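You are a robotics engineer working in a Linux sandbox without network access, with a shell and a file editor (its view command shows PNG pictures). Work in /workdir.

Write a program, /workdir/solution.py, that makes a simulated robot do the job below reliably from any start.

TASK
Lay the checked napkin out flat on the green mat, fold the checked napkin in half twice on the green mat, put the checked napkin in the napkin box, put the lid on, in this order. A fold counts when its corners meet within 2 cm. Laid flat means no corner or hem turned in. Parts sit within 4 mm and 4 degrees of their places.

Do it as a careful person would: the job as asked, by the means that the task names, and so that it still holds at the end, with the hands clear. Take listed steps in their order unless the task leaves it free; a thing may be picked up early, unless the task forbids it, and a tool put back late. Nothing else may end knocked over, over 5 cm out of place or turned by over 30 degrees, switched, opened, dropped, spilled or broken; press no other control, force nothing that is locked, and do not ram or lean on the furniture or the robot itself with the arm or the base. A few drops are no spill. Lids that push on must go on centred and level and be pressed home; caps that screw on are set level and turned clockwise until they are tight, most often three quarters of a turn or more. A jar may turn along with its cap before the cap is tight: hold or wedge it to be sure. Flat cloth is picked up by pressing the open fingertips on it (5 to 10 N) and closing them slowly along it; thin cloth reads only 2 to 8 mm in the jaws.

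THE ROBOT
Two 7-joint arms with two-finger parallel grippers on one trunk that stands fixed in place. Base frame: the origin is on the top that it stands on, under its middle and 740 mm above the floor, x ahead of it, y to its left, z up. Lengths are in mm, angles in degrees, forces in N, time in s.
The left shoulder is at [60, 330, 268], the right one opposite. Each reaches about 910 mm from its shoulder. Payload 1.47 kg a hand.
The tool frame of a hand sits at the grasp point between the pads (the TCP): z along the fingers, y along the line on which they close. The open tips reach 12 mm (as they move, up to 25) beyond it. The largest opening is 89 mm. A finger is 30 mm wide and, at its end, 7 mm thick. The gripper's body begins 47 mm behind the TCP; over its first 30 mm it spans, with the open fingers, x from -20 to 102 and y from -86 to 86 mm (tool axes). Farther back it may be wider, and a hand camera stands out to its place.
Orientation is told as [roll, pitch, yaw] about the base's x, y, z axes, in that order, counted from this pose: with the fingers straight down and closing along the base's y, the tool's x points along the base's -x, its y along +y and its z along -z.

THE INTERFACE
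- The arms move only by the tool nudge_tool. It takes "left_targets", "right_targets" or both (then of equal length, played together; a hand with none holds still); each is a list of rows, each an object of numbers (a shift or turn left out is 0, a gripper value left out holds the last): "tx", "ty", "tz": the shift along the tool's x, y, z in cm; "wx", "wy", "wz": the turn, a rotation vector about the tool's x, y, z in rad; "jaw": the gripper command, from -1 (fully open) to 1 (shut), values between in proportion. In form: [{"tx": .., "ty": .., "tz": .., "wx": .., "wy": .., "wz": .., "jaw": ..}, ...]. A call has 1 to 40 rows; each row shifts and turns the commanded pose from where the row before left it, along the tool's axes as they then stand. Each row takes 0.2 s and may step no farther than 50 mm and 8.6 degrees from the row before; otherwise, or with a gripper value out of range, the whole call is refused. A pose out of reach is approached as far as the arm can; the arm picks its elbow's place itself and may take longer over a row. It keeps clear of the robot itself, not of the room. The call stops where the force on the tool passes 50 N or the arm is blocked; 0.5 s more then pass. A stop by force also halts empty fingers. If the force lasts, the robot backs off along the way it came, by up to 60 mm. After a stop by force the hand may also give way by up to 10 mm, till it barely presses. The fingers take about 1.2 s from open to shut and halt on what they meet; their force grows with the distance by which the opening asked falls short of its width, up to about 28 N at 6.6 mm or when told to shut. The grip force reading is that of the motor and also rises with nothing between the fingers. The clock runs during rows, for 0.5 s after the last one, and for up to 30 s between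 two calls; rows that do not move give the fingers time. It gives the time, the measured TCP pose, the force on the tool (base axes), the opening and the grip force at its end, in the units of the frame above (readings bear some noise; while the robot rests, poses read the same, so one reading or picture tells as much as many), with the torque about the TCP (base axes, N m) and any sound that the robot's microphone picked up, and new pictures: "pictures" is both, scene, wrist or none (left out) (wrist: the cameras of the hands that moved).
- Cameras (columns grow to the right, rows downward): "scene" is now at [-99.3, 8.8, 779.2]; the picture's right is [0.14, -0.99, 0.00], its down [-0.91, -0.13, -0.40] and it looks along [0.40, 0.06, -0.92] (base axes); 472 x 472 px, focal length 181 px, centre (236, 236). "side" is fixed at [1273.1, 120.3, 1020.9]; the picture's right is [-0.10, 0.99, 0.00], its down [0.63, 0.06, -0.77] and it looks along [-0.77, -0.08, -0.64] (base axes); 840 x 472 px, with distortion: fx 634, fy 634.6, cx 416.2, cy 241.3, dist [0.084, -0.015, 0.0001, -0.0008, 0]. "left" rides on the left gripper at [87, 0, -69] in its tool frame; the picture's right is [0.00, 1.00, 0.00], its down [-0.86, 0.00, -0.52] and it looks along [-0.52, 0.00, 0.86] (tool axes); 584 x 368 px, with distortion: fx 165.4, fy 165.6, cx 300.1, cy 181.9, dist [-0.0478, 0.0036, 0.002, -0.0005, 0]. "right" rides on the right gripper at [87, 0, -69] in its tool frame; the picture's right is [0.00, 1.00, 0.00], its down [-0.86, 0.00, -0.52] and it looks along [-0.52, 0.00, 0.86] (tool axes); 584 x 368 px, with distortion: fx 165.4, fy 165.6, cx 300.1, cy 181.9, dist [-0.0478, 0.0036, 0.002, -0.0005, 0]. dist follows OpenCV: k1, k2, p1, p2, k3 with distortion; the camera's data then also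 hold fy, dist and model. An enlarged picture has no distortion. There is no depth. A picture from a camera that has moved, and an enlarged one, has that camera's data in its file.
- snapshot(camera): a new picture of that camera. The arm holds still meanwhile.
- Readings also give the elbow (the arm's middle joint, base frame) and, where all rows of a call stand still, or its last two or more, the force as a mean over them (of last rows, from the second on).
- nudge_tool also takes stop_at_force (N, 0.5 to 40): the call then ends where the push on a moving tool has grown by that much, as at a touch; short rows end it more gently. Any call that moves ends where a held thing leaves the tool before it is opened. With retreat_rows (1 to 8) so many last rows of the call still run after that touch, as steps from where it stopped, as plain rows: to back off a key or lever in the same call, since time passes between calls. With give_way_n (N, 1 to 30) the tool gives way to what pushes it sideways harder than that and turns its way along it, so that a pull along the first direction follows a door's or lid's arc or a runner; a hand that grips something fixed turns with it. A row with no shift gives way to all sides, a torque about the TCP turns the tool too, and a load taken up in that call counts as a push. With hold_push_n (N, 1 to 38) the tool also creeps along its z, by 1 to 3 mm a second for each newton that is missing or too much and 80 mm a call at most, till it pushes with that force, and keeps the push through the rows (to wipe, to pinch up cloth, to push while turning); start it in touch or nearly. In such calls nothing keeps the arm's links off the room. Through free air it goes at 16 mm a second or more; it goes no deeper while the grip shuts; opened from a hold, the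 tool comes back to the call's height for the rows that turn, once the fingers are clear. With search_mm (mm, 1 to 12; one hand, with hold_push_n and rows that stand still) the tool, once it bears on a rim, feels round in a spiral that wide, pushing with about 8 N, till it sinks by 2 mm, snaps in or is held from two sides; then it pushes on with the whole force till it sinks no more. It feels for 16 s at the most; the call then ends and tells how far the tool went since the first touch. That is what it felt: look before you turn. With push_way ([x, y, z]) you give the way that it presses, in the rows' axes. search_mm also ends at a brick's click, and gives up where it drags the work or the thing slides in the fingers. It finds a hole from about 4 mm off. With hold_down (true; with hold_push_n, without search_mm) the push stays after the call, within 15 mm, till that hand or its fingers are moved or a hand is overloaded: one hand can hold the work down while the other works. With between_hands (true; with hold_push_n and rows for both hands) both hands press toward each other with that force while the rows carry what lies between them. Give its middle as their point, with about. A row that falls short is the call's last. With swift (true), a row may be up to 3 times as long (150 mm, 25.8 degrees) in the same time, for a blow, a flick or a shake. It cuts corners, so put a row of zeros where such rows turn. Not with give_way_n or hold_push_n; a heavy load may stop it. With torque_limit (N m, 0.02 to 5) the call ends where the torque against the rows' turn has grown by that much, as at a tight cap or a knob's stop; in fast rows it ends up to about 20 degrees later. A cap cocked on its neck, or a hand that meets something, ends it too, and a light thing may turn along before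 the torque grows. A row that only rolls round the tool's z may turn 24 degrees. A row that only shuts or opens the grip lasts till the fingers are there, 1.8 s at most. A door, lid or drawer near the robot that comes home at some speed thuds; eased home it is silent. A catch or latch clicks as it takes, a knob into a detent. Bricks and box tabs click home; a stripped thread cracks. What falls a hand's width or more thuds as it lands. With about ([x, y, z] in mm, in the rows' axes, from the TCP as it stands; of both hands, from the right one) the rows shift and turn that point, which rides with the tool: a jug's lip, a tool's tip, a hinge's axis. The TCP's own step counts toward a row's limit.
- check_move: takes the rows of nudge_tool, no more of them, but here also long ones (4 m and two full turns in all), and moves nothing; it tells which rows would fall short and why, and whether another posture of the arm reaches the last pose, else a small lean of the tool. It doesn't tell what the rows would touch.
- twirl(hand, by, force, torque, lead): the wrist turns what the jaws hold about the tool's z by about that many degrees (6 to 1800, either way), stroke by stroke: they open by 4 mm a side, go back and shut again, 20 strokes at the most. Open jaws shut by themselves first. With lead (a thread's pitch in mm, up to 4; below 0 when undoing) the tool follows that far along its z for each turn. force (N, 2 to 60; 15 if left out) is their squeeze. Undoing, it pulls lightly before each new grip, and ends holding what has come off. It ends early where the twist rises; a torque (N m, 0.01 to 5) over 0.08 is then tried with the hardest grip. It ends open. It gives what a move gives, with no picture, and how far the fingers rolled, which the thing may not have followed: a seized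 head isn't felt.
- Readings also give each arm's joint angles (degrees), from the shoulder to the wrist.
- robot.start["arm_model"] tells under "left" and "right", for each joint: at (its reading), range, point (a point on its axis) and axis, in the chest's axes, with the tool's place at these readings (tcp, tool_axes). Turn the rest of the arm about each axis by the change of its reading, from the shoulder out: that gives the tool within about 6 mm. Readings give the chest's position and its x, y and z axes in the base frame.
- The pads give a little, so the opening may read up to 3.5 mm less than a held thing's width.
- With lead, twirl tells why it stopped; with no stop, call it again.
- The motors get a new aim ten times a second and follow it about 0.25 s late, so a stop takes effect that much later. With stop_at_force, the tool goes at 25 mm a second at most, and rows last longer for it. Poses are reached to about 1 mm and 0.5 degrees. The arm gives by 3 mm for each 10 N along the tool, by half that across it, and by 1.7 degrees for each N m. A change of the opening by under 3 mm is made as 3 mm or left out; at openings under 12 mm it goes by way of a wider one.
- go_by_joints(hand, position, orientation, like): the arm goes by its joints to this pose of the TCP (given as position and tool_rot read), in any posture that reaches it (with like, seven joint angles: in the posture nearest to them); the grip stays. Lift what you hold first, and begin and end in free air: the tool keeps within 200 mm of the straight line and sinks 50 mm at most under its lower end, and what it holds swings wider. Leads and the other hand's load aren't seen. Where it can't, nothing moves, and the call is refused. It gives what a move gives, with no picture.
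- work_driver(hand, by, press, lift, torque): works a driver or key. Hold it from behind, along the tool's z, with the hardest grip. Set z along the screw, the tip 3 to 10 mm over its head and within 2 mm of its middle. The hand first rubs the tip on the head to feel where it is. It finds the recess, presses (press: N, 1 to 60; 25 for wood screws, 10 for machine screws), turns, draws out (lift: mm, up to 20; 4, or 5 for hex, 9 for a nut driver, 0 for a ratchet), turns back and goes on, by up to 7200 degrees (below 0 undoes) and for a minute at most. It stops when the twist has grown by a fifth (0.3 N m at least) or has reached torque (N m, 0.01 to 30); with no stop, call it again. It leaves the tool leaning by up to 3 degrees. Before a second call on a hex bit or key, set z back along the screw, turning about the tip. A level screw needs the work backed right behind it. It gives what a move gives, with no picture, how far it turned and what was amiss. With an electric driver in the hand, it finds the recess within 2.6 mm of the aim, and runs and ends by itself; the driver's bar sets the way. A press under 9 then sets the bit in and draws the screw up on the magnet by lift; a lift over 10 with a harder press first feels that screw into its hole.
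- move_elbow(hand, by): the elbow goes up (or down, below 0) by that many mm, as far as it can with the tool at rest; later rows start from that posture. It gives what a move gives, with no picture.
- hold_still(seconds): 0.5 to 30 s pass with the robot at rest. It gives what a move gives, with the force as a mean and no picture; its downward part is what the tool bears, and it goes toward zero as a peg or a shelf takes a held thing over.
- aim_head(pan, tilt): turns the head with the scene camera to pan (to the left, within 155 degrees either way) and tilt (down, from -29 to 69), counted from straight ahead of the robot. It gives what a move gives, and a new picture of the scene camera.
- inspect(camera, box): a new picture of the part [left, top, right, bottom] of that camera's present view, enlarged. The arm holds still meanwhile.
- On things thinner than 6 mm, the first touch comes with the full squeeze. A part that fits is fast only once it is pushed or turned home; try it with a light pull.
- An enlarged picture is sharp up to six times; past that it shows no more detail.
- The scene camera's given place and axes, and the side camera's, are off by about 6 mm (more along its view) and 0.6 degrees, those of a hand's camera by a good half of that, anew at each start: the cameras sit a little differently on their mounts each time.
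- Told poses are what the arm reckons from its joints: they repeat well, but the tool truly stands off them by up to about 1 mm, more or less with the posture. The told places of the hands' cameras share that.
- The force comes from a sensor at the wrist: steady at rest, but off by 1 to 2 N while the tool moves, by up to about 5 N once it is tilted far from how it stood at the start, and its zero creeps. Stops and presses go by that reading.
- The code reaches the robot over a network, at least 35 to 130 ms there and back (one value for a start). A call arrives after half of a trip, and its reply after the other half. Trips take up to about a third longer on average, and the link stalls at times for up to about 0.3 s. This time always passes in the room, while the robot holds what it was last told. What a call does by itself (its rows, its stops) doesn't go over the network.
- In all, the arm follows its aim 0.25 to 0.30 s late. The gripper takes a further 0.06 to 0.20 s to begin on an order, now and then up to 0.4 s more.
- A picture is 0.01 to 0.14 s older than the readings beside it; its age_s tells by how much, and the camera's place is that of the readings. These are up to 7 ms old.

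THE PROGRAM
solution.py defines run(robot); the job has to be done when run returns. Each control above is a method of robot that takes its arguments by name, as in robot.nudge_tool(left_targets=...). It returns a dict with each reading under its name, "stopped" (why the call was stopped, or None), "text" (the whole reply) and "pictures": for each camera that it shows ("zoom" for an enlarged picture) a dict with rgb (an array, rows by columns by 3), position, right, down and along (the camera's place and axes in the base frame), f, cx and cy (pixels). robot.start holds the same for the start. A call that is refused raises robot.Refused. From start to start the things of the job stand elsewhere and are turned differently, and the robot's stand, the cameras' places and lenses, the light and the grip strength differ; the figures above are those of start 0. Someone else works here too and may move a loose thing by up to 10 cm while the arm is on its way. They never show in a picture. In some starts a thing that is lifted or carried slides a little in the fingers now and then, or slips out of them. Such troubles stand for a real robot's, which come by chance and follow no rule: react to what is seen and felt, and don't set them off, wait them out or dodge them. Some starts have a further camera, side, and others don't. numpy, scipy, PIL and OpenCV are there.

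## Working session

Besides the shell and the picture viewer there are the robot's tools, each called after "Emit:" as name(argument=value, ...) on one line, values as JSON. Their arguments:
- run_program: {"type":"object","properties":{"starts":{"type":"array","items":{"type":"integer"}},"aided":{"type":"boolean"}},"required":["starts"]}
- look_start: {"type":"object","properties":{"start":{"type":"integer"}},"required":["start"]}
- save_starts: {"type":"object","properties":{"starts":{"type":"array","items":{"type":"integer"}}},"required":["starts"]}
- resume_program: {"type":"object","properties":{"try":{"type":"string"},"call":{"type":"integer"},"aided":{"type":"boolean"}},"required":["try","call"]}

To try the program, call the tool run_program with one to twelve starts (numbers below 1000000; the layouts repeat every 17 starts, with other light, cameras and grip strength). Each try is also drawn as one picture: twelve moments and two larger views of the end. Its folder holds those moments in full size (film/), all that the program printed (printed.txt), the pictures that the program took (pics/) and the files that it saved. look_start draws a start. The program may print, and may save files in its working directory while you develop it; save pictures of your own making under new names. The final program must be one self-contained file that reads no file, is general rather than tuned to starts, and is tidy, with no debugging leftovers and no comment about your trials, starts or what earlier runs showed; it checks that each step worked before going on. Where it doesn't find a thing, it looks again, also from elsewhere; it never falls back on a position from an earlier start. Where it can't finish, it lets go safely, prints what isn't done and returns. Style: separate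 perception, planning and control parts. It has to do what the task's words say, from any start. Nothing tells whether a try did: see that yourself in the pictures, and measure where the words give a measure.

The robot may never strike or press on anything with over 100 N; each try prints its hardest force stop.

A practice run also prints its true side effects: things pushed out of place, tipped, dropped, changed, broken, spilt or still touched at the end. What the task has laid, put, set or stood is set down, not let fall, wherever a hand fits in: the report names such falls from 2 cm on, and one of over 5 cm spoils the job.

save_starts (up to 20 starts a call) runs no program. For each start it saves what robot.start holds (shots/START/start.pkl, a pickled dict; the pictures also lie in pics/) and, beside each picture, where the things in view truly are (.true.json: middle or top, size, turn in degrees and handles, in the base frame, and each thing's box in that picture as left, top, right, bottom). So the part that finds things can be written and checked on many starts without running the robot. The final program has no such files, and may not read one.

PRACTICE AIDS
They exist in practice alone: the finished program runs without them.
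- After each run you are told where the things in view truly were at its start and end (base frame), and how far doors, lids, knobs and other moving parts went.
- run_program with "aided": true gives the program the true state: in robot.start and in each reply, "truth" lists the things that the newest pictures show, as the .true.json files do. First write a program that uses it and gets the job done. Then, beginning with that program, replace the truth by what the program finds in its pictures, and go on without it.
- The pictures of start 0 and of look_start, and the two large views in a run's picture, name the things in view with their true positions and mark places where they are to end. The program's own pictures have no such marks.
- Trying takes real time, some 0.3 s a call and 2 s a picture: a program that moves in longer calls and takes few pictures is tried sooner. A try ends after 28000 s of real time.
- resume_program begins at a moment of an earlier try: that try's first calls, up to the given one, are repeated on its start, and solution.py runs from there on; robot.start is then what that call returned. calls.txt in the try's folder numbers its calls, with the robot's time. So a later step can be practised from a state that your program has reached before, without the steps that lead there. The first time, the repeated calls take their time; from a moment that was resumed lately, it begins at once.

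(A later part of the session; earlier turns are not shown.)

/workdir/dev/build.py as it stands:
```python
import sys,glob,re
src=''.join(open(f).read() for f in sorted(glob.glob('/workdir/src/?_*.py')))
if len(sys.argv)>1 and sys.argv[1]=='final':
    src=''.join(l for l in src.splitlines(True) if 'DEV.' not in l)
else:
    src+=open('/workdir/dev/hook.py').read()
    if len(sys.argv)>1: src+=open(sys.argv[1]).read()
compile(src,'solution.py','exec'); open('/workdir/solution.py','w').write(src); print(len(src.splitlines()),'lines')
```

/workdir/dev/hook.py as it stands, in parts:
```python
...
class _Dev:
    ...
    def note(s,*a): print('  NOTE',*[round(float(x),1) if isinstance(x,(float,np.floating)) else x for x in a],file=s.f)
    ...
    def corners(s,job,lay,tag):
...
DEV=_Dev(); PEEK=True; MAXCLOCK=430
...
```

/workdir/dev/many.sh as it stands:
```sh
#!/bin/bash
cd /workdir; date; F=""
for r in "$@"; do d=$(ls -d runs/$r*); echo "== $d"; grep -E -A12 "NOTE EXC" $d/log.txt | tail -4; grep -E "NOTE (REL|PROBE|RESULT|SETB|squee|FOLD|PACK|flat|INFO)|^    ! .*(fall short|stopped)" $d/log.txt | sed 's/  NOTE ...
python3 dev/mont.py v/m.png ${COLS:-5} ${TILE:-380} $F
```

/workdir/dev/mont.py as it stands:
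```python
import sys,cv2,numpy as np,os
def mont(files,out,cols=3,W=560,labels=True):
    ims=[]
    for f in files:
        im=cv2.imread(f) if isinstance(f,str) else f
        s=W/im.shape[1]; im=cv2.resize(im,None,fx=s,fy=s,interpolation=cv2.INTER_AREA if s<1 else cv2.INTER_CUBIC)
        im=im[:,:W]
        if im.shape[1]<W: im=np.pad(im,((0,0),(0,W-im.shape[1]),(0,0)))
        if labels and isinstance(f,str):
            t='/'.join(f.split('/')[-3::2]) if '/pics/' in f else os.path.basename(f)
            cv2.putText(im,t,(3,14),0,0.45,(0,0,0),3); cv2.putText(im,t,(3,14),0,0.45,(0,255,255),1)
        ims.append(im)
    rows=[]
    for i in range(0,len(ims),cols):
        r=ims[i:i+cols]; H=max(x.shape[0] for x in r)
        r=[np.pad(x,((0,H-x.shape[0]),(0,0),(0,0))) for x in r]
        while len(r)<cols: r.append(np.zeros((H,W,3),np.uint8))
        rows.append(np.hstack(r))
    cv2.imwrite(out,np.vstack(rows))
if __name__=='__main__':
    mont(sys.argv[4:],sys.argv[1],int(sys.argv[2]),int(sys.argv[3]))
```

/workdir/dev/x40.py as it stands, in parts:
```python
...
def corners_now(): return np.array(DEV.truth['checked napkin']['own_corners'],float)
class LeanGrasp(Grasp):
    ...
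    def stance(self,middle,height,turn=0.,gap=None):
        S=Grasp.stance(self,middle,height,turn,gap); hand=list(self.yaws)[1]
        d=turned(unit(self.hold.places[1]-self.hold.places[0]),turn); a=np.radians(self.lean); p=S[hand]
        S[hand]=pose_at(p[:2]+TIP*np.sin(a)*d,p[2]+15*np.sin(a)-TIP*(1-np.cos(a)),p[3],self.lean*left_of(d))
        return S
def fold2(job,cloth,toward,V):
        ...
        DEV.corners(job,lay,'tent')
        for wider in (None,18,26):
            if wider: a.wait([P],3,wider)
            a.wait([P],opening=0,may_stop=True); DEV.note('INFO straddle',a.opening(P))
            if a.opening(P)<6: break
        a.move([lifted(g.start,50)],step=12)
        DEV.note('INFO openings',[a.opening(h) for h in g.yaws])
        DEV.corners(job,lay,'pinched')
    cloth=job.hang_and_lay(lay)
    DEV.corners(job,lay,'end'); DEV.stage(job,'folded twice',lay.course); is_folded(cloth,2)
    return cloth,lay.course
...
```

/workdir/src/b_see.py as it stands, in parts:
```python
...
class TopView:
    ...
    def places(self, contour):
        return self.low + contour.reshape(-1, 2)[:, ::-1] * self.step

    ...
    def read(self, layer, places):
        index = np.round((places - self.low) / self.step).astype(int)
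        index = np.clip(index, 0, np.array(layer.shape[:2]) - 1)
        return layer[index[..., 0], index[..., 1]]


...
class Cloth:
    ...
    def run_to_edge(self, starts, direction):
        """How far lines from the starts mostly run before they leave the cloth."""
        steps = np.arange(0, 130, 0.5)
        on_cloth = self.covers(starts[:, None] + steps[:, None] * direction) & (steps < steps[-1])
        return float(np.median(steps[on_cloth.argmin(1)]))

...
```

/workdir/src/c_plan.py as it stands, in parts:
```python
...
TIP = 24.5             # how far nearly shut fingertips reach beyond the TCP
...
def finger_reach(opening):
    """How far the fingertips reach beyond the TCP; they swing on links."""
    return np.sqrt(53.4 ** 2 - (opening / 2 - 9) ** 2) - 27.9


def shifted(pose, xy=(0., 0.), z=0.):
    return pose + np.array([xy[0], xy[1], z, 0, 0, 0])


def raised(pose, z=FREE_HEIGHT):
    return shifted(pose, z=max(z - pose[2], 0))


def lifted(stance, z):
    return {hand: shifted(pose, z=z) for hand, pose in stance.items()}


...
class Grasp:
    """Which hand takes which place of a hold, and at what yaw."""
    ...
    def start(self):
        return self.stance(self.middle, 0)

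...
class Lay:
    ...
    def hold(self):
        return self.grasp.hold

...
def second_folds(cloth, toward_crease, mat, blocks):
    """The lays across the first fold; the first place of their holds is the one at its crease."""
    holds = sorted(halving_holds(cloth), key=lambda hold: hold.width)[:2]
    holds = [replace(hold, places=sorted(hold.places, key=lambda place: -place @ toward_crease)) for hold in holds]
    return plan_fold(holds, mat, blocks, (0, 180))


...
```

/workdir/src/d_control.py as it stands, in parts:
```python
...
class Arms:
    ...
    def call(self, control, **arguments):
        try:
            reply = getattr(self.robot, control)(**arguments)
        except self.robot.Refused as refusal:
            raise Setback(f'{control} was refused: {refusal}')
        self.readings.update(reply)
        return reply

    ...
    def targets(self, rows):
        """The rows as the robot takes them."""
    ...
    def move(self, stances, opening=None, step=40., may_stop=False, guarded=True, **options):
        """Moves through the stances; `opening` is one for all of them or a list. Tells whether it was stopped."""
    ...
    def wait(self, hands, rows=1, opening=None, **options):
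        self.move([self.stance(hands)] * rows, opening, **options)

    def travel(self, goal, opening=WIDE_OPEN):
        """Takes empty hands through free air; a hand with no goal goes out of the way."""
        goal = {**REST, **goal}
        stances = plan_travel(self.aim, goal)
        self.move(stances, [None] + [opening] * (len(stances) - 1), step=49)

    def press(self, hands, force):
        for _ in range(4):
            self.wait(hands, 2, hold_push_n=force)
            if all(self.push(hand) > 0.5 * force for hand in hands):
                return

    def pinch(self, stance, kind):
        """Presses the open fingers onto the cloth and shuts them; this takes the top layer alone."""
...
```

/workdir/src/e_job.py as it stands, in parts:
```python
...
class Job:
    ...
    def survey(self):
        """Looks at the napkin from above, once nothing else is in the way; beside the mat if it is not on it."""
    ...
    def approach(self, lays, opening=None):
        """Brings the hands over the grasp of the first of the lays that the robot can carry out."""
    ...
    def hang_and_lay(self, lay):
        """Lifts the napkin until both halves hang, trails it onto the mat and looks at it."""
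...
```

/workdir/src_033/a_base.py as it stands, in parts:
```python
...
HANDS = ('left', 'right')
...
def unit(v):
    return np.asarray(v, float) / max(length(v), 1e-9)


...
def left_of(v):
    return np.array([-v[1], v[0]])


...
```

Emit:
resume_program(try="039_start8", call=159, aided=true)

```text
start 8: the program ran to its end; ended at 312 s after 26 calls; force stops 0; side effects: none; picture: runs/047_start8/film.png
truly, at the start (base frame, mm): checked napkin middle [383.0, -50.0, 22.0], its own corners [[463.0, -90.0, 1.0], [407.0, 15.0, 1.0], [423.0, -12.0, 23.0], [300.0, -149.0, 12.0]], 18% lying open; green mat top [315.0, -50.0, 0.0], turned 90.0 degrees; napkin box top [309.0, 169.0, 4.0], turned -151.0 degrees; napkin box middle [309.0, 169.0, 20.0], turned -151.0 degrees; bow lid middle [294.0, -331.0, 22.0], turned 148.0 degrees
truly, at the end (base frame, mm): checked napkin middle [408.0, 5.0, 5.0], its own corners [[466.0, 85.0, 7.0], [475.0, 82.0, 4.0], [485.0, 79.0, 6.0], [478.0, 80.0, 6.0]], 26% lying open; green mat top [315.0, -50.0, 0.0], turned 90.0 degrees; napkin box top [312.0, 380.0, 4.0], turned -180.0 degrees; napkin box middle [312.0, 380.0, 20.0], turned -180.0 degrees; bow lid middle [312.0, -384.0, 22.0], turned -179.0 degrees
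```

```bash
cd /workdir; PICK="_l.png|top_02" dev/many.sh 046 047
```

```text
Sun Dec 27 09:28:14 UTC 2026
== runs/046_start8
INFO variant 039_start8,tow,45,28,15,38
before [[-156,73,1],[-155,75,1],[159,79,4],[160,80,3]]
tent [[-131,76,2],[-132,80,1],[127,78,4],[134,82,4]]
INFO straddle 3.6
INFO openings [2.1,3.6]
pinched [[-115,87,1],[-114,90,1],[100,90,3],[116,92,3]]
hang [[228,64,32],[239,80,38],[279,73,63],[277,73,43]]
landed [[141,85,2],[143,85,3],[122,97,4],[140,100,7]]
end [[139,87,1],[142,87,3],[122,98,5],[140,100,8]]
RESULT [4,14,15,18,21,23] top 19.0
FOLD 2 [155.9 165.3 175.9 161.8] 10.1 [ 3.3  4.2 11.9  2.2]
== runs/047_start8
INFO variant 039_start8,tow,45,40,25,40
before [[-156,74,1],[-155,76,1],[159,78,4],[160,79,3]]
tent [[-124,84,2],[-123,88,1],[125,75,4],[130,77,3]]
INFO straddle 2.7
INFO openings [1.7,2.7]
pinched [[-113,87,2],[-114,91,1],[117,77,4],[121,79,4]]
hang [[213,81,48],[217,83,42],[239,63,40],[237,58,29]]
landed [[134,85,7],[142,82,4],[144,81,6],[152,79,7]]
end [[133,85,7],[142,82,4],[145,80,6],[152,79,6]]
RESULT [4,7,10,11,13,20] top 20.0
FOLD 2 [161.4 163.6 167.4 166.3] 6.8 [4.1 9.2 2.3 8.8]
```

View /workdir/v/m.png

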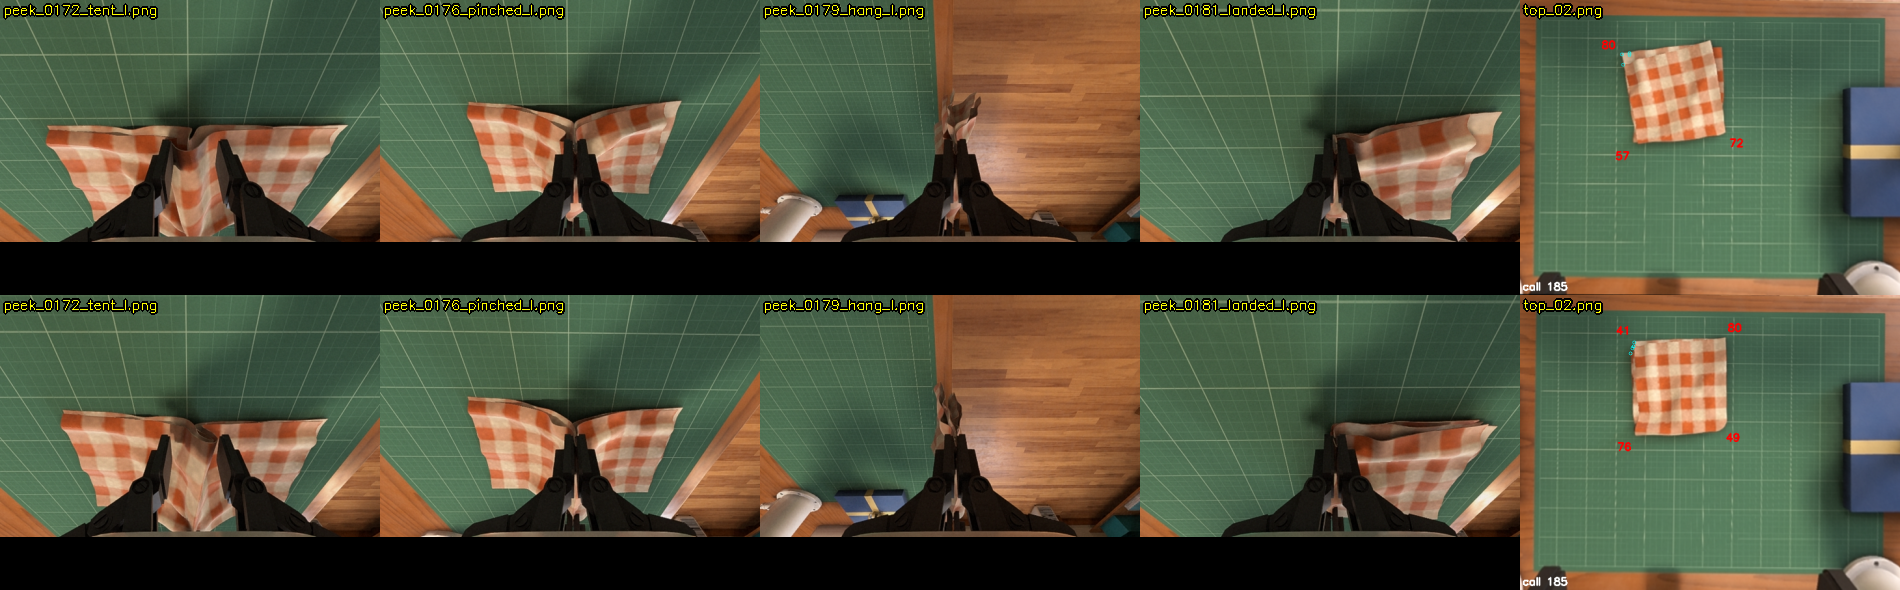

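```bash
cd /workdir; python3 - <<'EOF'
s=open('dev/x40.py').read()
s=s.replace("    cloth=job.hang_and_lay(lay)\n","""    if kind=='feed':
        tent,tow,tips,opening,more,sink=map(float,V[1:7])
        lay=job.approach(second_folds(cloth,toward,job.mat,job.blocks),30); g=lay.grasp; M,P=g.yaws
        d=unit(lay.hold.places[0]-lay.hold.places[1])
        DEV.corners(job,lay,'before')
        a.pinch({M:g.start[M]},'middle'); a.wait([P],1,opening)
        up={M:shifted(g.start[M],z=tent),P:shifted(g.start[P],z=tips)}
        a.move([up],step=20)
        a.move([a.stance(HANDS,tow*d)],step=8)
        z=a.call('inspect',camera=P,box=[200,130,400,270]); cv2.imwrite(f'peek_{DEV.n+DEV.base:04d}_ridge_l.png',z['pictures']['zoom']['rgb'][:,:,::-1])
        ops=[opening-8,opening-16,14.,14.,0.,0.,0.]; n=len(ops)
        st=[{M:shifted(a.aim[M],more*(k+1)/n*d),P:shifted(a.aim[P],more*(k+1)/n*d,-sink*(k+1)/n)} for k in range(n)]
        rows=a.rows(st,ops,40,8); T=a.targets(rows)
        for r in T[M+'_targets']: r.pop('jaw')
        a.call('nudge_tool',**T); a.aim.update(st[-1])
        g=Grasp(replace(g.hold,places=[p+(tow+more)*d for p in g.hold.places]),g.yaws); lay=replace(lay,grasp=g)
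        for wider in (18,26):
            DEV.note('INFO straddle',a.opening(P))
            if a.opening(P)<6: break
            a.wait([P],3,wider); a.wait([P],opening=0,may_stop=True)
        a.move([lifted(g.start,50)],step=12)
        DEV.note('INFO openings',[a.opening(h) for h in g.yaws])
        DEV.corners(job,lay,'pinched')
    cloth=job.hang_and_lay(lay)
""")
open('dev/x40.py','w').write(s)
EOF
python3 dev/build.py dev/x40.py; echo "039_start8,feed,45,30,26,40,15,4 039_start8,feed,45,36,34,40,12,10 039_start8,feed,30,30,28,40,20,0" > dev/variants.txt
```

```text
1994 lines
```

Emit:
resume_program(try="039_start8", call=159, aided=true)

```text
start 8: the program ran to its end; ended at 317 s after 26 calls; force stops 0; side effects: none; picture: runs/048_start8/film.png
truly, at the start (base frame, mm): checked napkin middle [383.0, -50.0, 22.0], its own corners [[463.0, -90.0, 1.0], [407.0, 15.0, 1.0], [423.0, -12.0, 23.0], [300.0, -149.0, 12.0]], 18% lying open; green mat top [315.0, -50.0, 0.0], turned 90.0 degrees; napkin box top [309.0, 169.0, 4.0], turned -151.0 degrees; napkin box middle [309.0, 169.0, 20.0], turned -151.0 degrees; bow lid middle [294.0, -331.0, 22.0], turned 148.0 degrees
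truly, at the end (base frame, mm): checked napkin middle [415.0, -2.0, 5.0], its own corners [[474.0, 74.0, 9.0], [488.0, 72.0, 3.0], [517.0, 54.0, 5.0], [490.0, 66.0, 4.0]], 27% lying open; green mat top [315.0, -50.0, 0.0], turned 90.0 degrees; napkin box top [312.0, 380.0, 4.0], turned -180.0 degrees; napkin box middle [312.0, 380.0, 20.0], turned -180.0 degrees; bow lid middle [312.0, -384.0, 22.0], turned -179.0 degrees
```

Emit:
resume_program(try="039_start8", call=159, aided=true)

```text
start 8: the program ran to its end; ended at 316 s after 26 calls; force stops 0; side effects: none; picture: runs/049_start8/film.png
truly, at the start (base frame, mm): checked napkin middle [383.0, -50.0, 22.0], its own corners [[463.0, -90.0, 1.0], [407.0, 15.0, 1.0], [423.0, -12.0, 23.0], [300.0, -149.0, 12.0]], 18% lying open; green mat top [315.0, -50.0, 0.0], turned 90.0 degrees; napkin box top [309.0, 169.0, 4.0], turned -151.0 degrees; napkin box middle [309.0, 169.0, 20.0], turned -151.0 degrees; bow lid middle [294.0, -331.0, 22.0], turned 148.0 degrees
truly, at the end (base frame, mm): checked napkin middle [418.0, -18.0, 8.0], its own corners [[481.0, 45.0, 13.0], [474.0, -12.0, 1.0], [534.0, -18.0, 7.0], [484.0, 61.0, 2.0]], 28% lying open; green mat top [315.0, -50.0, 0.0], turned 90.0 degrees; napkin box top [312.0, 380.0, 4.0], turned -180.0 degrees; napkin box middle [312.0, 380.0, 20.0], turned -180.0 degrees; bow lid middle [312.0, -384.0, 22.0], turned -179.0 degrees
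```

Emit:
resume_program(try="039_start8", call=159, aided=true)

```text
start 8: the program ran to its end; ended at 312 s after 26 calls; force stops 0; side effects: none; picture: runs/050_start8/film.png
truly, at the start (base frame, mm): checked napkin middle [383.0, -50.0, 22.0], its own corners [[463.0, -90.0, 1.0], [407.0, 15.0, 1.0], [423.0, -12.0, 23.0], [300.0, -149.0, 12.0]], 18% lying open; green mat top [315.0, -50.0, 0.0], turned 90.0 degrees; napkin box top [309.0, 169.0, 4.0], turned -151.0 degrees; napkin box middle [309.0, 169.0, 20.0], turned -151.0 degrees; bow lid middle [294.0, -331.0, 22.0], turned 148.0 degrees
truly, at the end (base frame, mm): checked napkin middle [427.0, -33.0, 8.0], its own corners [[490.0, 61.0, 2.0], [439.0, -69.0, 1.0], [556.0, -80.0, 5.0], [492.0, 67.0, 3.0]], 33% lying open; green mat top [315.0, -50.0, 0.0], turned 90.0 degrees; napkin box top [312.0, 380.0, 4.0], turned -180.0 degrees; napkin box middle [312.0, 380.0, 20.0], turned -180.0 degrees; bow lid middle [312.0, -384.0, 22.0], turned -179.0 degrees
```

```bash
cd /workdir; PICK="_l.png|top_02" dev/many.sh 048 049 050
```

```text
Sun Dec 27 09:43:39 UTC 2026
== runs/048_start8
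INFO variant 039_start8,feed,45,30,26,40,15,4
before [[-156,73,1],[-155,75,1],[159,79,4],[160,80,3]]
INFO straddle 2.3
INFO openings [1.7,2.3]
pinched [[-116,81,2],[-118,85,1],[130,67,5],[138,68,4]]
hang [[228,77,42],[229,78,34],[271,63,48],[258,49,10]]
landed [[141,73,10],[154,72,3],[154,66,5],[184,53,5]]
end [[141,74,9],[155,72,3],[157,66,4],[184,54,5]]
RESULT [6,15,19,30,34,48] top 23.0
FOLD 2 [165.  172.6 185.7 158.2] 17.7 [ 9.5  2.1 21.7  9.4]
== runs/049_start8
INFO variant 039_start8,feed,45,36,34,40,12,10
before [[-156,73,1],[-155,75,1],[159,79,4],[160,80,3]]
INFO straddle 2.3
INFO openings [2.1,2.3]
pinched [[-115,86,2],[-115,90,1],[121,78,4],[127,80,3]]
hang [[215,63,33],[197,3,1],[240,64,32],[227,10,1]]
landed [[148,44,14],[143,-12,1],[152,61,2],[202,-19,5]]
end [[148,45,13],[141,-12,1],[151,61,2],[201,-18,7]]
RESULT [20,59,61,74,83,94] top 35.0
FOLD 2 [177.4 176.9 179.6 169. ] 21.2 [12.7 22.1 24.   4.2]
== runs/050_start8
INFO variant 039_start8,feed,30,30,28,40,20,0
before [[-156,74,1],[-155,76,1],[159,78,4],[160,79,3]]
INFO straddle 2.3
INFO openings [2.1,2.3]
pinched [[-122,86,2],[-122,90,1],[126,79,4],[131,81,3]]
hang [[225,70,32],[180,-45,1],[236,74,32],[246,-76,-40]]
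landed [[156,61,4],[106,-69,1],[159,67,4],[222,-79,5]]
end [[157,61,2],[106,-69,1],[159,67,3],[223,-80,5]]
RESULT [6,118,140,146,156,160] top 30.0
FOLD 2 [329.9 342.6 107.1 161.8] 42.1 [ 10.5 145.5   2.1   6.3]
```

View /workdir/v/m.png

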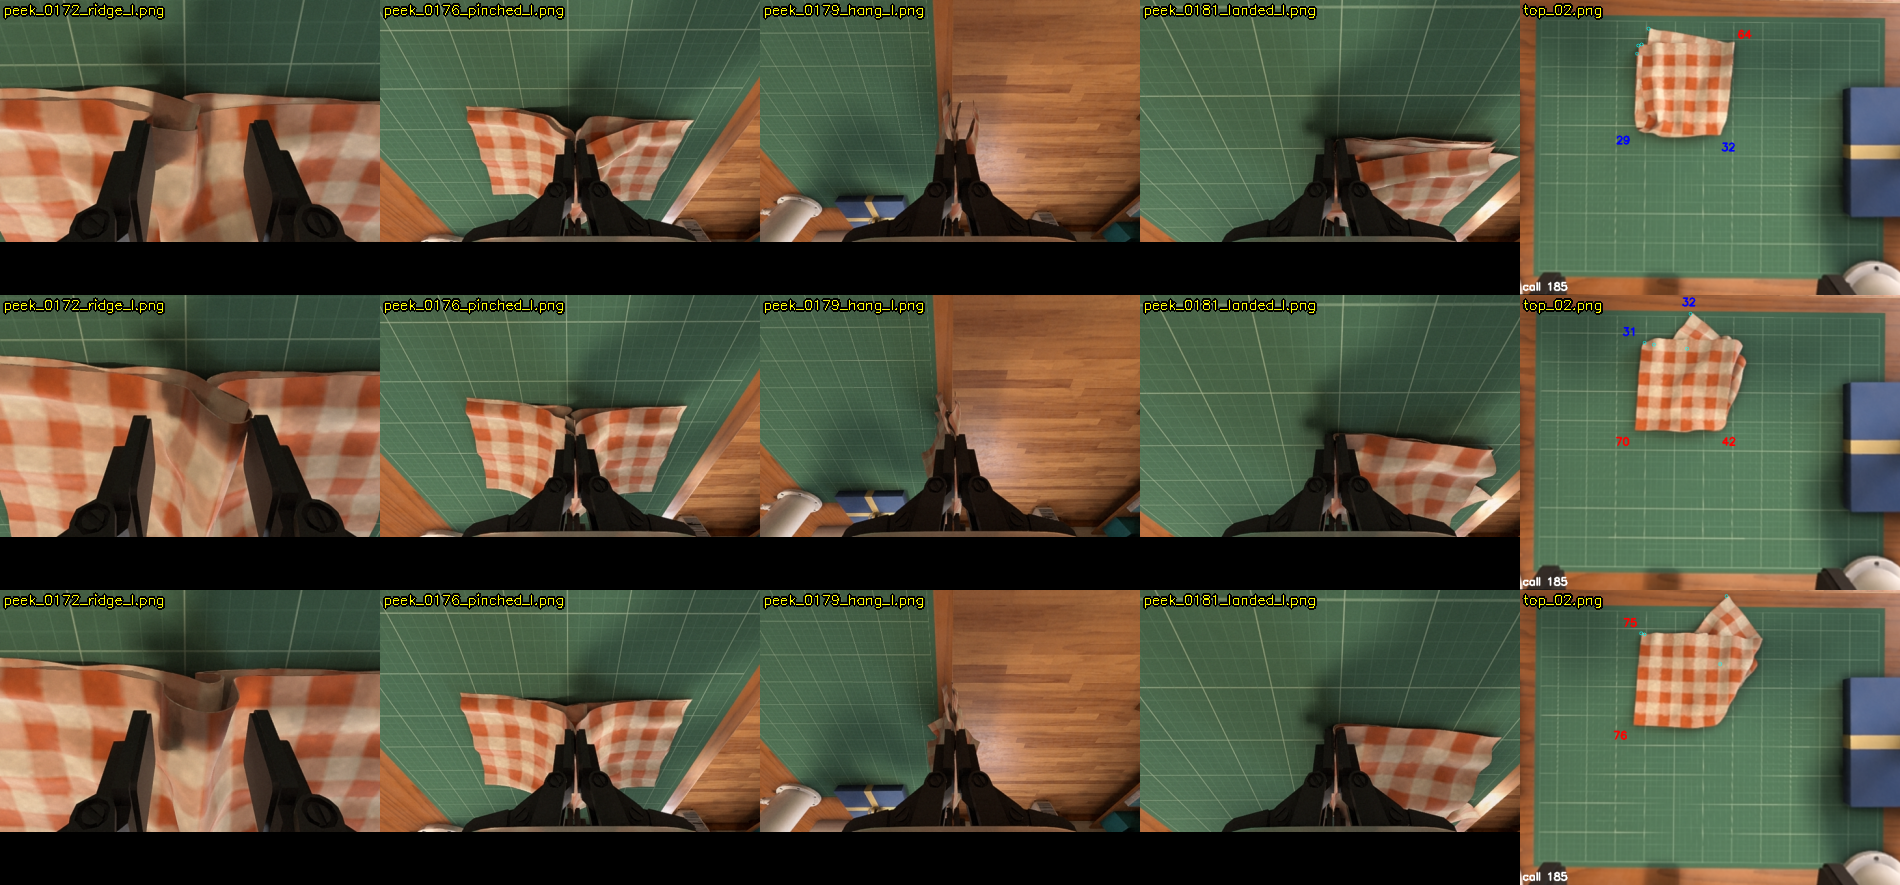

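```bash
cd /workdir; python3 - <<'EOF'
s=open('dev/x40.py').read()
s=s.replace("    cloth=job.hang_and_lay(lay)\n","""    if kind=='deep':
        first,low,tent,tow,tips,opening,out=map(float,V[1:8])
        lay=job.approach(second_folds(cloth,toward,job.mat,job.blocks),30); g=lay.grasp; M,P=g.yaws
        d=unit(lay.hold.places[0]-lay.hold.places[1])
        def shot(h,tag):
            z=a.call('inspect',camera=h,box=[200,130,400,270]); cv2.imwrite(f'peek_{DEV.n+DEV.base:04d}_{tag}_l.png',z['pictures']['zoom']['rgb'][:,:,::-1])
        DEV.corners(job,lay,'before')
        a.pinch({M:g.start[M]},'middle')
        a.move([{M:shifted(g.start[M],z=first)}],step=15); a.wait([M],3,34)
        a.move([{M:shifted(g.start[M],out*d,low)}],step=10); shot(M,'Mopen')
        a.wait([M],opening=0,may_stop=True); DEV.note('INFO M',a.opening(M))
        a.wait([P],1,opening)
        a.move([{M:shifted(g.start[M],out*d,tent),P:shifted(g.start[P],z=tips)}],step=20)
        a.move([a.stance(HANDS,tow*d)],step=8); shot(P,'ridge')
        g=Grasp(replace(g.hold,places=[g.hold.places[0]+(tow+out)*d,g.hold.places[1]+tow*d]),g.yaws); lay=replace(lay,grasp=g)
        C=corners_now()[DEV.order]; o=g.middle; c=lay.hold.inward
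        DEV.note('REL towed',np.round(np.c_[(C[:,:2]-o)@c,(C[:,:2]-o)@left_of(c),C[:,2]]).astype(int).tolist())
        for wider in (None,18,26):
            if wider: a.wait([P],3,wider)
            a.wait([P],opening=0,may_stop=True); DEV.note('INFO straddle',a.opening(P))
            if a.opening(P)<6: break
        a.move([lifted(g.start,50)],step=12)
        DEV.note('INFO openings',[a.opening(h) for h in g.yaws])
        DEV.corners(job,lay,'pinched')
    cloth=job.hang_and_lay(lay)
""")
open('dev/x40.py','w').write(s)
EOF
python3 dev/build.py dev/x40.py; echo "039_start8,deep,45,20,35,32,20,40,0 039_start8,deep,35,8,30,30,18,40,4" > dev/variants.txt
```

```text
2018 lines
```

Emit:
resume_program(try="039_start8", call=159, aided=true)

```text
start 8: the program ran to its end; ended at 322 s after 31 calls; force stops 0; side effects: none; picture: runs/051_start8/film.png
truly, at the start (base frame, mm): checked napkin middle [383.0, -50.0, 22.0], its own corners [[463.0, -90.0, 1.0], [407.0, 15.0, 1.0], [423.0, -12.0, 23.0], [300.0, -149.0, 12.0]], 18% lying open; green mat top [315.0, -50.0, 0.0], turned 90.0 degrees; napkin box top [309.0, 169.0, 4.0], turned -151.0 degrees; napkin box middle [309.0, 169.0, 20.0], turned -151.0 degrees; bow lid middle [294.0, -331.0, 22.0], turned 148.0 degrees
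truly, at the end (base frame, mm): checked napkin middle [405.0, 6.0, 5.0], its own corners [[463.0, 87.0, 10.0], [477.0, 80.0, 1.0], [481.0, 82.0, 6.0], [476.0, 79.0, 6.0]], 26% lying open; green mat top [315.0, -50.0, 0.0], turned 90.0 degrees; napkin box top [312.0, 380.0, 4.0], turned -180.0 degrees; napkin box middle [312.0, 380.0, 20.0], turned -180.0 degrees; bow lid middle [312.0, -384.0, 22.0], turned -179.0 degrees
```

Emit:
resume_program(try="039_start8", call=159, aided=true)

```text
start 8: the program ran to its end; ended at 322 s after 31 calls; force stops 0; side effects: none; picture: runs/052_start8/film.png
truly, at the start (base frame, mm): checked napkin middle [383.0, -50.0, 22.0], its own corners [[463.0, -90.0, 1.0], [407.0, 15.0, 1.0], [423.0, -12.0, 23.0], [300.0, -149.0, 12.0]], 18% lying open; green mat top [315.0, -50.0, 0.0], turned 90.0 degrees; napkin box top [309.0, 169.0, 4.0], turned -151.0 degrees; napkin box middle [309.0, 169.0, 20.0], turned -151.0 degrees; bow lid middle [294.0, -331.0, 22.0], turned 148.0 degrees
truly, at the end (base frame, mm): checked napkin middle [394.0, 8.0, 4.0], its own corners [[445.0, 91.0, 12.0], [465.0, 83.0, 1.0], [474.0, 81.0, 1.0], [470.0, 78.0, 3.0]], 27% lying open; green mat top [315.0, -50.0, 0.0], turned 90.0 degrees; napkin box top [312.0, 380.0, 4.0], turned -180.0 degrees; napkin box middle [312.0, 380.0, 20.0], turned -180.0 degrees; bow lid middle [312.0, -384.0, 22.0], turned -179.0 degrees
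```

```bash
cd /workdir; PICK="Mopen|ridge|pinched|top_02" dev/many.sh 051 052
```

```text
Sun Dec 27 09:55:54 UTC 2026
== runs/051_start8
INFO variant 039_start8,deep,45,20,35,32,20,40,0
before [[-156,73,1],[-155,75,1],[159,79,4],[160,80,3]]
INFO M 2.3
towed [[-121,80,2],[-121,84,1],[123,77,4],[129,80,4]]
INFO straddle 2.7
INFO openings [2.3,2.7]
pinched [[-113,80,2],[-113,84,1],[112,80,4],[118,83,4]]
hang [[218,82,50],[230,83,40],[248,80,48],[249,80,37]]
landed [[131,86,10],[146,79,1],[144,79,6],[150,82,6]]
end [[130,87,10],[144,80,1],[143,79,6],[148,82,6]]
RESULT [5,6,7,16,18,19] top 17.0
FOLD 2 [158.4 164.4 171.2 166.6] 8.6 [ 3.1  2.8  5.4 10. ]
== runs/052_start8
INFO variant 039_start8,deep,35,8,30,30,18,40,4
before [[-156,73,1],[-155,75,1],[159,79,4],[160,80,3]]
INFO M 2.3
towed [[-120,79,1],[-119,83,1],[124,72,4],[128,74,3]]
INFO straddle 2.7
INFO openings [2.3,2.7]
pinched [[-103,82,1],[-102,85,1],[110,73,4],[114,76,3]]
hang [[220,77,53],[233,78,44],[246,73,49],[246,71,39]]
landed [[114,94,9],[135,83,1],[138,79,3],[143,82,2]]
end [[112,91,12],[132,83,1],[137,78,3],[141,81,1]]
RESULT [5,7,9,24,30,33] top 27.0
FOLD 2 [163.6 164.8 176.4 163.3] 12.8 [ 4.8  4.8  2.7 16.4]
```

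View /workdir/v/m.png

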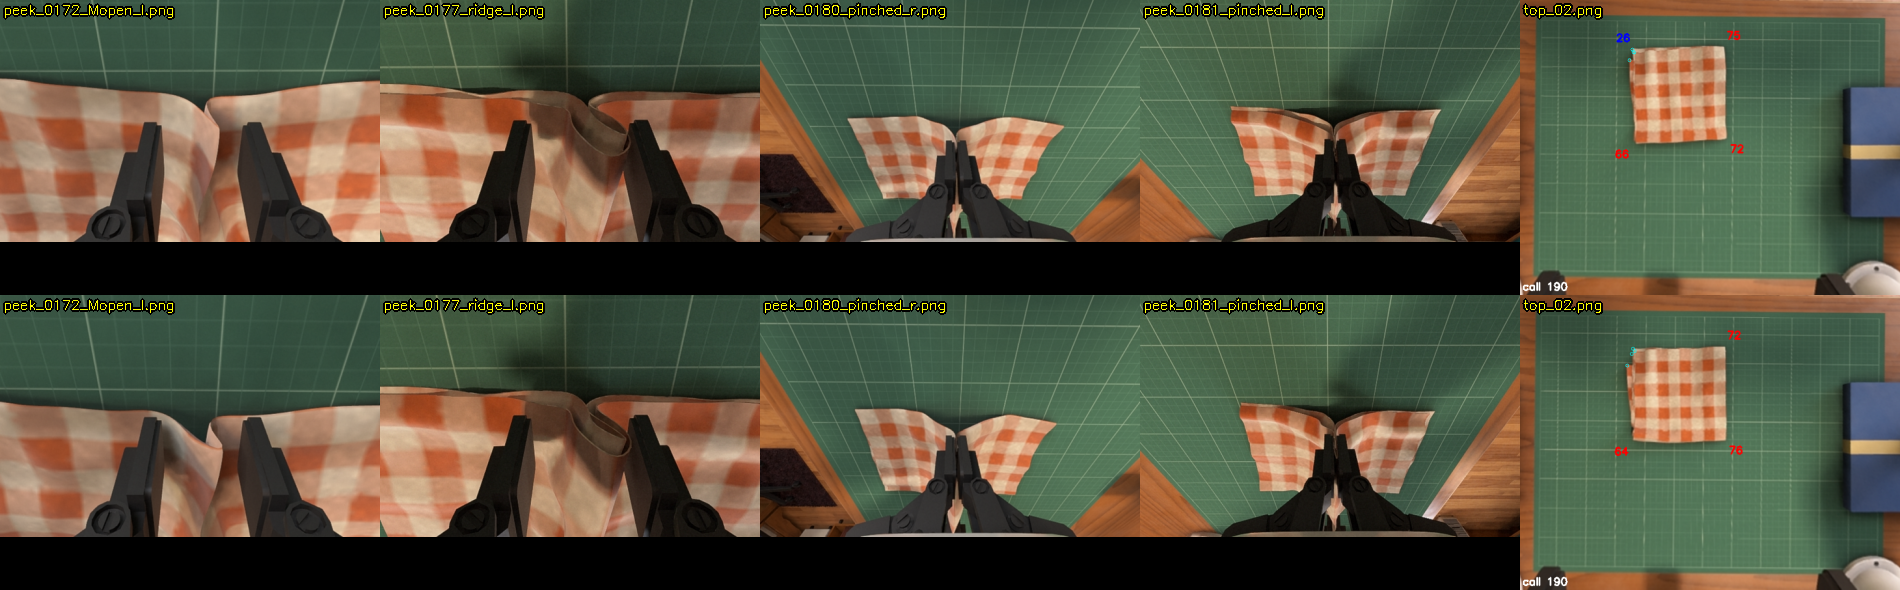

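```bash
cd /workdir; python3 - <<'EOF'
s=open('dev/x40.py').read()
s=s.replace("    cloth=job.hang_and_lay(lay)\n","""    if kind=='spread':
        deep,tow1,o1,o2,tow2,tips=map(float,V[1:7]); opening=40; tent=35 if deep else 45
        lay=job.approach(second_folds(cloth,toward,job.mat,job.blocks),30); g=lay.grasp; M,P=g.yaws
        d=unit(lay.hold.places[0]-lay.hold.places[1])
        def shot(h,tag,tow):
            z=a.call('inspect',camera=h,box=[200,130,400,270]); cv2.imwrite(f'peek_{DEV.n+DEV.base:04d}_{tag}_l.png',z['pictures']['zoom']['rgb'][:,:,::-1])
            C=corners_now()[DEV.order]; o=g.middle+tow*d; c=lay.hold.inward
            DEV.note('REL',tag,np.round(np.c_[(C[:,:2]-o)@c,(C[:,:2]-o)@left_of(c),C[:,2]]).astype(int).tolist())
        DEV.corners(job,lay,'before')
        a.pinch({M:g.start[M]},'middle')
        if deep:
            a.move([{M:shifted(g.start[M],z=45)}],step=15); a.wait([M],3,34)
            a.move([{M:shifted(g.start[M],z=20)}],step=10); a.wait([M],opening=0,may_stop=True)
        a.wait([P],1,o1)
        a.move([{M:shifted(g.start[M],z=tent),P:shifted(g.start[P],z=tips)}],step=20)
        a.move([a.stance(HANDS,tow1*d)],step=8); shot(P,'ridge',tow1)
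        a.move([{P:shifted(g.start[P],tow1*d,finger_reach(o1)-TIP+2.5)}],step=10); a.press([P],3)
        a.wait([P],3,o2,hold_push_n=3)
        a.move([{P:shifted(g.start[P],tow1*d,tips)}],step=10); a.wait([P],2,opening)
        if tow2: a.move([a.stance(HANDS,tow2*d)],step=8)
        tow=tow1+tow2; shot(P,'ridge',tow)
        g=Grasp(replace(g.hold,places=[p+tow*d for p in g.hold.places]),g.yaws); lay=replace(lay,grasp=g)
        for wider in (None,18,26):
            if wider: a.wait([P],3,wider)
            a.wait([P],opening=0,may_stop=True); DEV.note('INFO straddle',a.opening(P))
            if a.opening(P)<6: break
        a.move([lifted(g.start,50)],step=12)
        DEV.note('INFO openings',[a.opening(h) for h in g.yaws])
        DEV.corners(job,lay,'pinched')
    cloth=job.hang_and_lay(lay)
""")
open('dev/x40.py','w').write(s)
EOF
python3 dev/build.py dev/x40.py; echo "039_start8,spread,1,32,66,84,0,18 039_start8,spread,0,24,60,84,14,18" > dev/variants.txt
```

```text
2047 lines
```

Emit:
resume_program(try="039_start8", call=159, aided=true)

```text
start 8: the program ran to its end; ended at 330 s after 36 calls; force stops 0; side effects: none; picture: runs/053_start8/film.png
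truly, at the start (base frame, mm): checked napkin middle [383.0, -50.0, 22.0], its own corners [[463.0, -90.0, 1.0], [407.0, 15.0, 1.0], [423.0, -12.0, 23.0], [300.0, -149.0, 12.0]], 18% lying open; green mat top [315.0, -50.0, 0.0], turned 90.0 degrees; napkin box top [309.0, 169.0, 4.0], turned -151.0 degrees; napkin box middle [309.0, 169.0, 20.0], turned -151.0 degrees; bow lid middle [294.0, -331.0, 22.0], turned 148.0 degrees
truly, at the end (base frame, mm): checked napkin middle [395.0, -4.0, 6.0], its own corners [[438.0, 74.0, 12.0], [462.0, 64.0, 1.0], [492.0, 61.0, 3.0], [487.0, 60.0, 4.0]], 27% lying open; green mat top [315.0, -50.0, 0.0], turned 90.0 degrees; napkin box top [312.0, 380.0, 4.0], turned -180.0 degrees; napkin box middle [312.0, 380.0, 20.0], turned -180.0 degrees; bow lid middle [312.0, -384.0, 22.0], turned -179.0 degrees
```

Emit:
resume_program(try="039_start8", call=159, aided=true)

```text
start 8: the program ran to its end; ended at 320 s after 33 calls; force stops 0; side effects: none; picture: runs/054_start8/film.png
truly, at the start (base frame, mm): checked napkin middle [383.0, -50.0, 22.0], its own corners [[463.0, -90.0, 1.0], [407.0, 15.0, 1.0], [423.0, -12.0, 23.0], [300.0, -149.0, 12.0]], 18% lying open; green mat top [315.0, -50.0, 0.0], turned 90.0 degrees; napkin box top [309.0, 169.0, 4.0], turned -151.0 degrees; napkin box middle [309.0, 169.0, 20.0], turned -151.0 degrees; bow lid middle [294.0, -331.0, 22.0], turned 148.0 degrees
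truly, at the end (base frame, mm): checked napkin middle [407.0, 4.0, 5.0], its own corners [[465.0, 85.0, 8.0], [475.0, 78.0, 2.0], [487.0, 77.0, 8.0], [474.0, 80.0, 5.0]], 27% lying open; green mat top [315.0, -50.0, 0.0], turned 90.0 degrees; napkin box top [312.0, 380.0, 4.0], turned -180.0 degrees; napkin box middle [312.0, 380.0, 20.0], turned -180.0 degrees; bow lid middle [312.0, -384.0, 22.0], turned -179.0 degrees
```

```bash
cd /workdir; PICK="ridge|pinched_l|landed|top_02" dev/many.sh 053 054
```

```text
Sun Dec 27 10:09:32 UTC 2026
== runs/053_start8
INFO variant 039_start8,spread,1,32,66,84,0,18
before [[-156,74,1],[-155,76,1],[159,78,4],[160,79,3]]
ridge [[-121,75,2],[-122,80,1],[128,64,4],[133,66,4]]
ridge [[-123,73,2],[-123,78,1],[129,63,4],[134,65,3]]
INFO straddle 2.7
INFO openings [2.3,2.7]
pinched [[-101,85,2],[-100,90,1],[127,57,4],[133,59,3]]
hang [[224,74,54],[234,76,46],[244,57,32],[246,53,18]]
landed [[108,77,11],[132,64,1],[156,60,4],[162,61,3]]
end [[105,74,12],[129,64,1],[154,60,4],[159,61,3]]
RESULT [5,25,28,30,52,56] top 33.0
FOLD 2 [161.5 163.5 179.8 162.7] 8.4 [7.6 3.2 4.5 7.1]
== runs/054_start8
INFO variant 039_start8,spread,0,24,60,84,14,18
before [[-156,73,1],[-155,75,1],[159,79,4],[160,80,3]]
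ridge [[-133,75,2],[-133,78,1],[134,70,4],[138,72,3]]
ridge [[-128,80,1],[-127,85,1],[129,74,4],[133,77,3]]
INFO straddle 2.7
INFO openings [1.7,2.7]
pinched [[-112,86,2],[-115,89,1],[112,81,4],[123,81,4]]
hang [[223,79,49],[229,79,35],[246,78,50],[245,72,34]]
landed [[130,88,8],[141,80,2],[140,83,5],[154,80,8]]
end [[132,85,8],[142,78,2],[141,80,5],[154,77,8]]
RESULT [4,11,13,14,14,23] top 22.0
FOLD 2 [161.  162.6 166.8 175.5] 10.2 [ 1.9 12.4  1.5 12.2]
```

View /workdir/v/m.png

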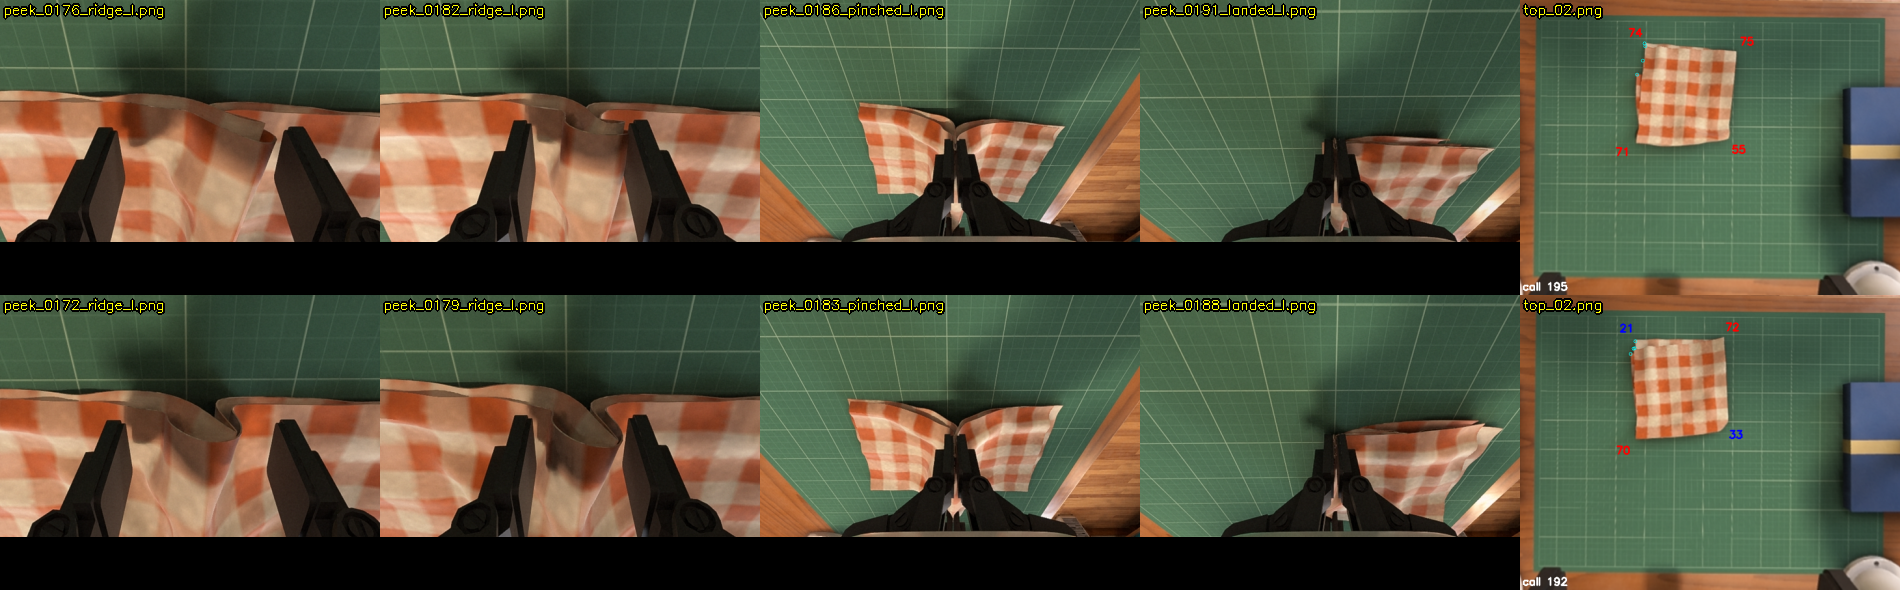

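```bash
cd /workdir; python3 - <<'EOF'
s=open('dev/x40.py').read()
s=s.replace("    cloth=job.hang_and_lay(lay)\n","""    if kind=='strip':
        lean,s,inset,where=map(float,V[1:5])
        lay=job.approach(second_folds(cloth,toward,job.mat,job.blocks))
        DEV.corners(job,lay,'before')
        M=list(lay.grasp.yaws)[0]; d=unit(lay.hold.places[0]-lay.hold.places[1])
        spot=shifted(lay.grasp.start[M],(17-where)*d)
        a.travel({M:raised(spot)},30); a.pinch({M:spot},'middle')
        a.move([{M:shifted(spot,z=7)},{M:shifted(spot,s*d,7)},{M:shifted(spot,s*d,2.5)}],step=6)
        a.press([M],3); a.move([a.stance([M])]*3+[a.stance([M],z=30)],[12,21,30,None],step=15)
        cloth=job.survey(); C=corners_now(); DEV.note('INFO slid',np.round((C-C0)[DEV.order,:2]@d).tolist())
        lay=job.approach(second_folds(cloth,toward,job.mat,job.blocks))
        d=unit(lay.hold.places[0]-lay.hold.places[1])
        edge=cloth.run_to_edge(lay.hold.places[1]+np.arange(-20,21,4)[:,None]*left_of(d),-d)
        DEV.note('INFO edge',edge)
        hold=replace(lay.hold,places=[lay.hold.places[0],lay.hold.places[1]+(inset-edge)*d])
        g=LeanGrasp(hold,lay.grasp.yaws); g.lean=lean; lay=replace(lay,grasp=g); P=list(g.yaws)[1]
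        DEV.corners(job,lay,'before')
        a.move([lifted(g.start,14),lifted(g.start,2.5)],30); a.press(g.yaws,5)
        z=a.call('inspect',camera=P,box=[230,150,370,240]); cv2.imwrite(f'peek_{DEV.n+DEV.base:04d}_down_l.png',z['pictures']['zoom']['rgb'][:,:,::-1])
        a.wait(g.yaws,opening=0,hold_push_n=5); a.move([a.stance(g.yaws,z=14)],may_stop=True)
        DEV.note('INFO openings',[a.opening(h) for h in g.yaws])
        DEV.corners(job,lay,'pinched')
    cloth=job.hang_and_lay(lay)
""")
open('dev/x40.py','w').write(s)
EOF
python3 dev/build.py dev/x40.py; echo "039_start8,strip,6,12,12,50" > dev/variants.txt
```

```text
2069 lines
```

Emit:
resume_program(try="039_start8", call=159, aided=true)

```text
start 8: the program ran to its end; ended at 329 s after 34 calls; force stops 0; side effects: none; picture: runs/055_start8/film.png
truly, at the start (base frame, mm): checked napkin middle [383.0, -50.0, 22.0], its own corners [[463.0, -90.0, 1.0], [407.0, 15.0, 1.0], [423.0, -12.0, 23.0], [300.0, -149.0, 12.0]], 18% lying open; green mat top [315.0, -50.0, 0.0], turned 90.0 degrees; napkin box top [309.0, 169.0, 4.0], turned -151.0 degrees; napkin box middle [309.0, 169.0, 20.0], turned -151.0 degrees; bow lid middle [294.0, -331.0, 22.0], turned 148.0 degrees
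truly, at the end (base frame, mm): checked napkin middle [392.0, -39.0, 9.0], its own corners [[337.0, 72.0, 1.0], [282.0, -104.0, 1.0], [343.0, -40.0, 1.0], [354.0, 76.0, 1.0]], 32% lying open; green mat top [315.0, -50.0, 0.0], turned 90.0 degrees; napkin box top [312.0, 380.0, 4.0], turned -180.0 degrees; napkin box middle [312.0, 380.0, 20.0], turned -180.0 degrees; bow lid middle [312.0, -384.0, 22.0], turned -179.0 degrees
```

```bash
cd /workdir; COLS=3 TILE=620 PICK="down|pinched_l|landed|top_0" dev/many.sh 055; python3 dev/mont.py v/m.png 3 620 $(ls -tr runs/055*/top_* runs/055*/peek_* | grep -E "down|pinched_l|landed|top_0")
```

```text
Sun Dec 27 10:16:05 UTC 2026
== runs/055_start8
INFO variant 039_start8,strip,6,12,12,50
before [[-156,73,1],[-155,75,1],[159,79,4],[160,80,3]]
INFO slid [5.0,3.0,7.0,6.0]
INFO edge 21.5
before [[-162,-71,3],[-151,-69,4],[151,-75,1],[145,-71,2]]
INFO openings [1.7,2.1]
pinched [[-154,-66,4],[-142,-65,4],[144,-75,1],[139,-70,2]]
hang [[173,54,4],[240,-61,39],[230,52,1],[241,-67,37]]
landed [[145,40,1],[135,-76,1],[206,103,1],[152,-71,1]]
end [[144,40,1],[133,-76,1],[205,104,1],[150,-72,1]]
RESULT [17,88,112,117,184,194] top 36.0
FOLD 2 [253.4 160.2 140.6 279.7] 31.0 [80.1  5.1  7.9  1.8]
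```

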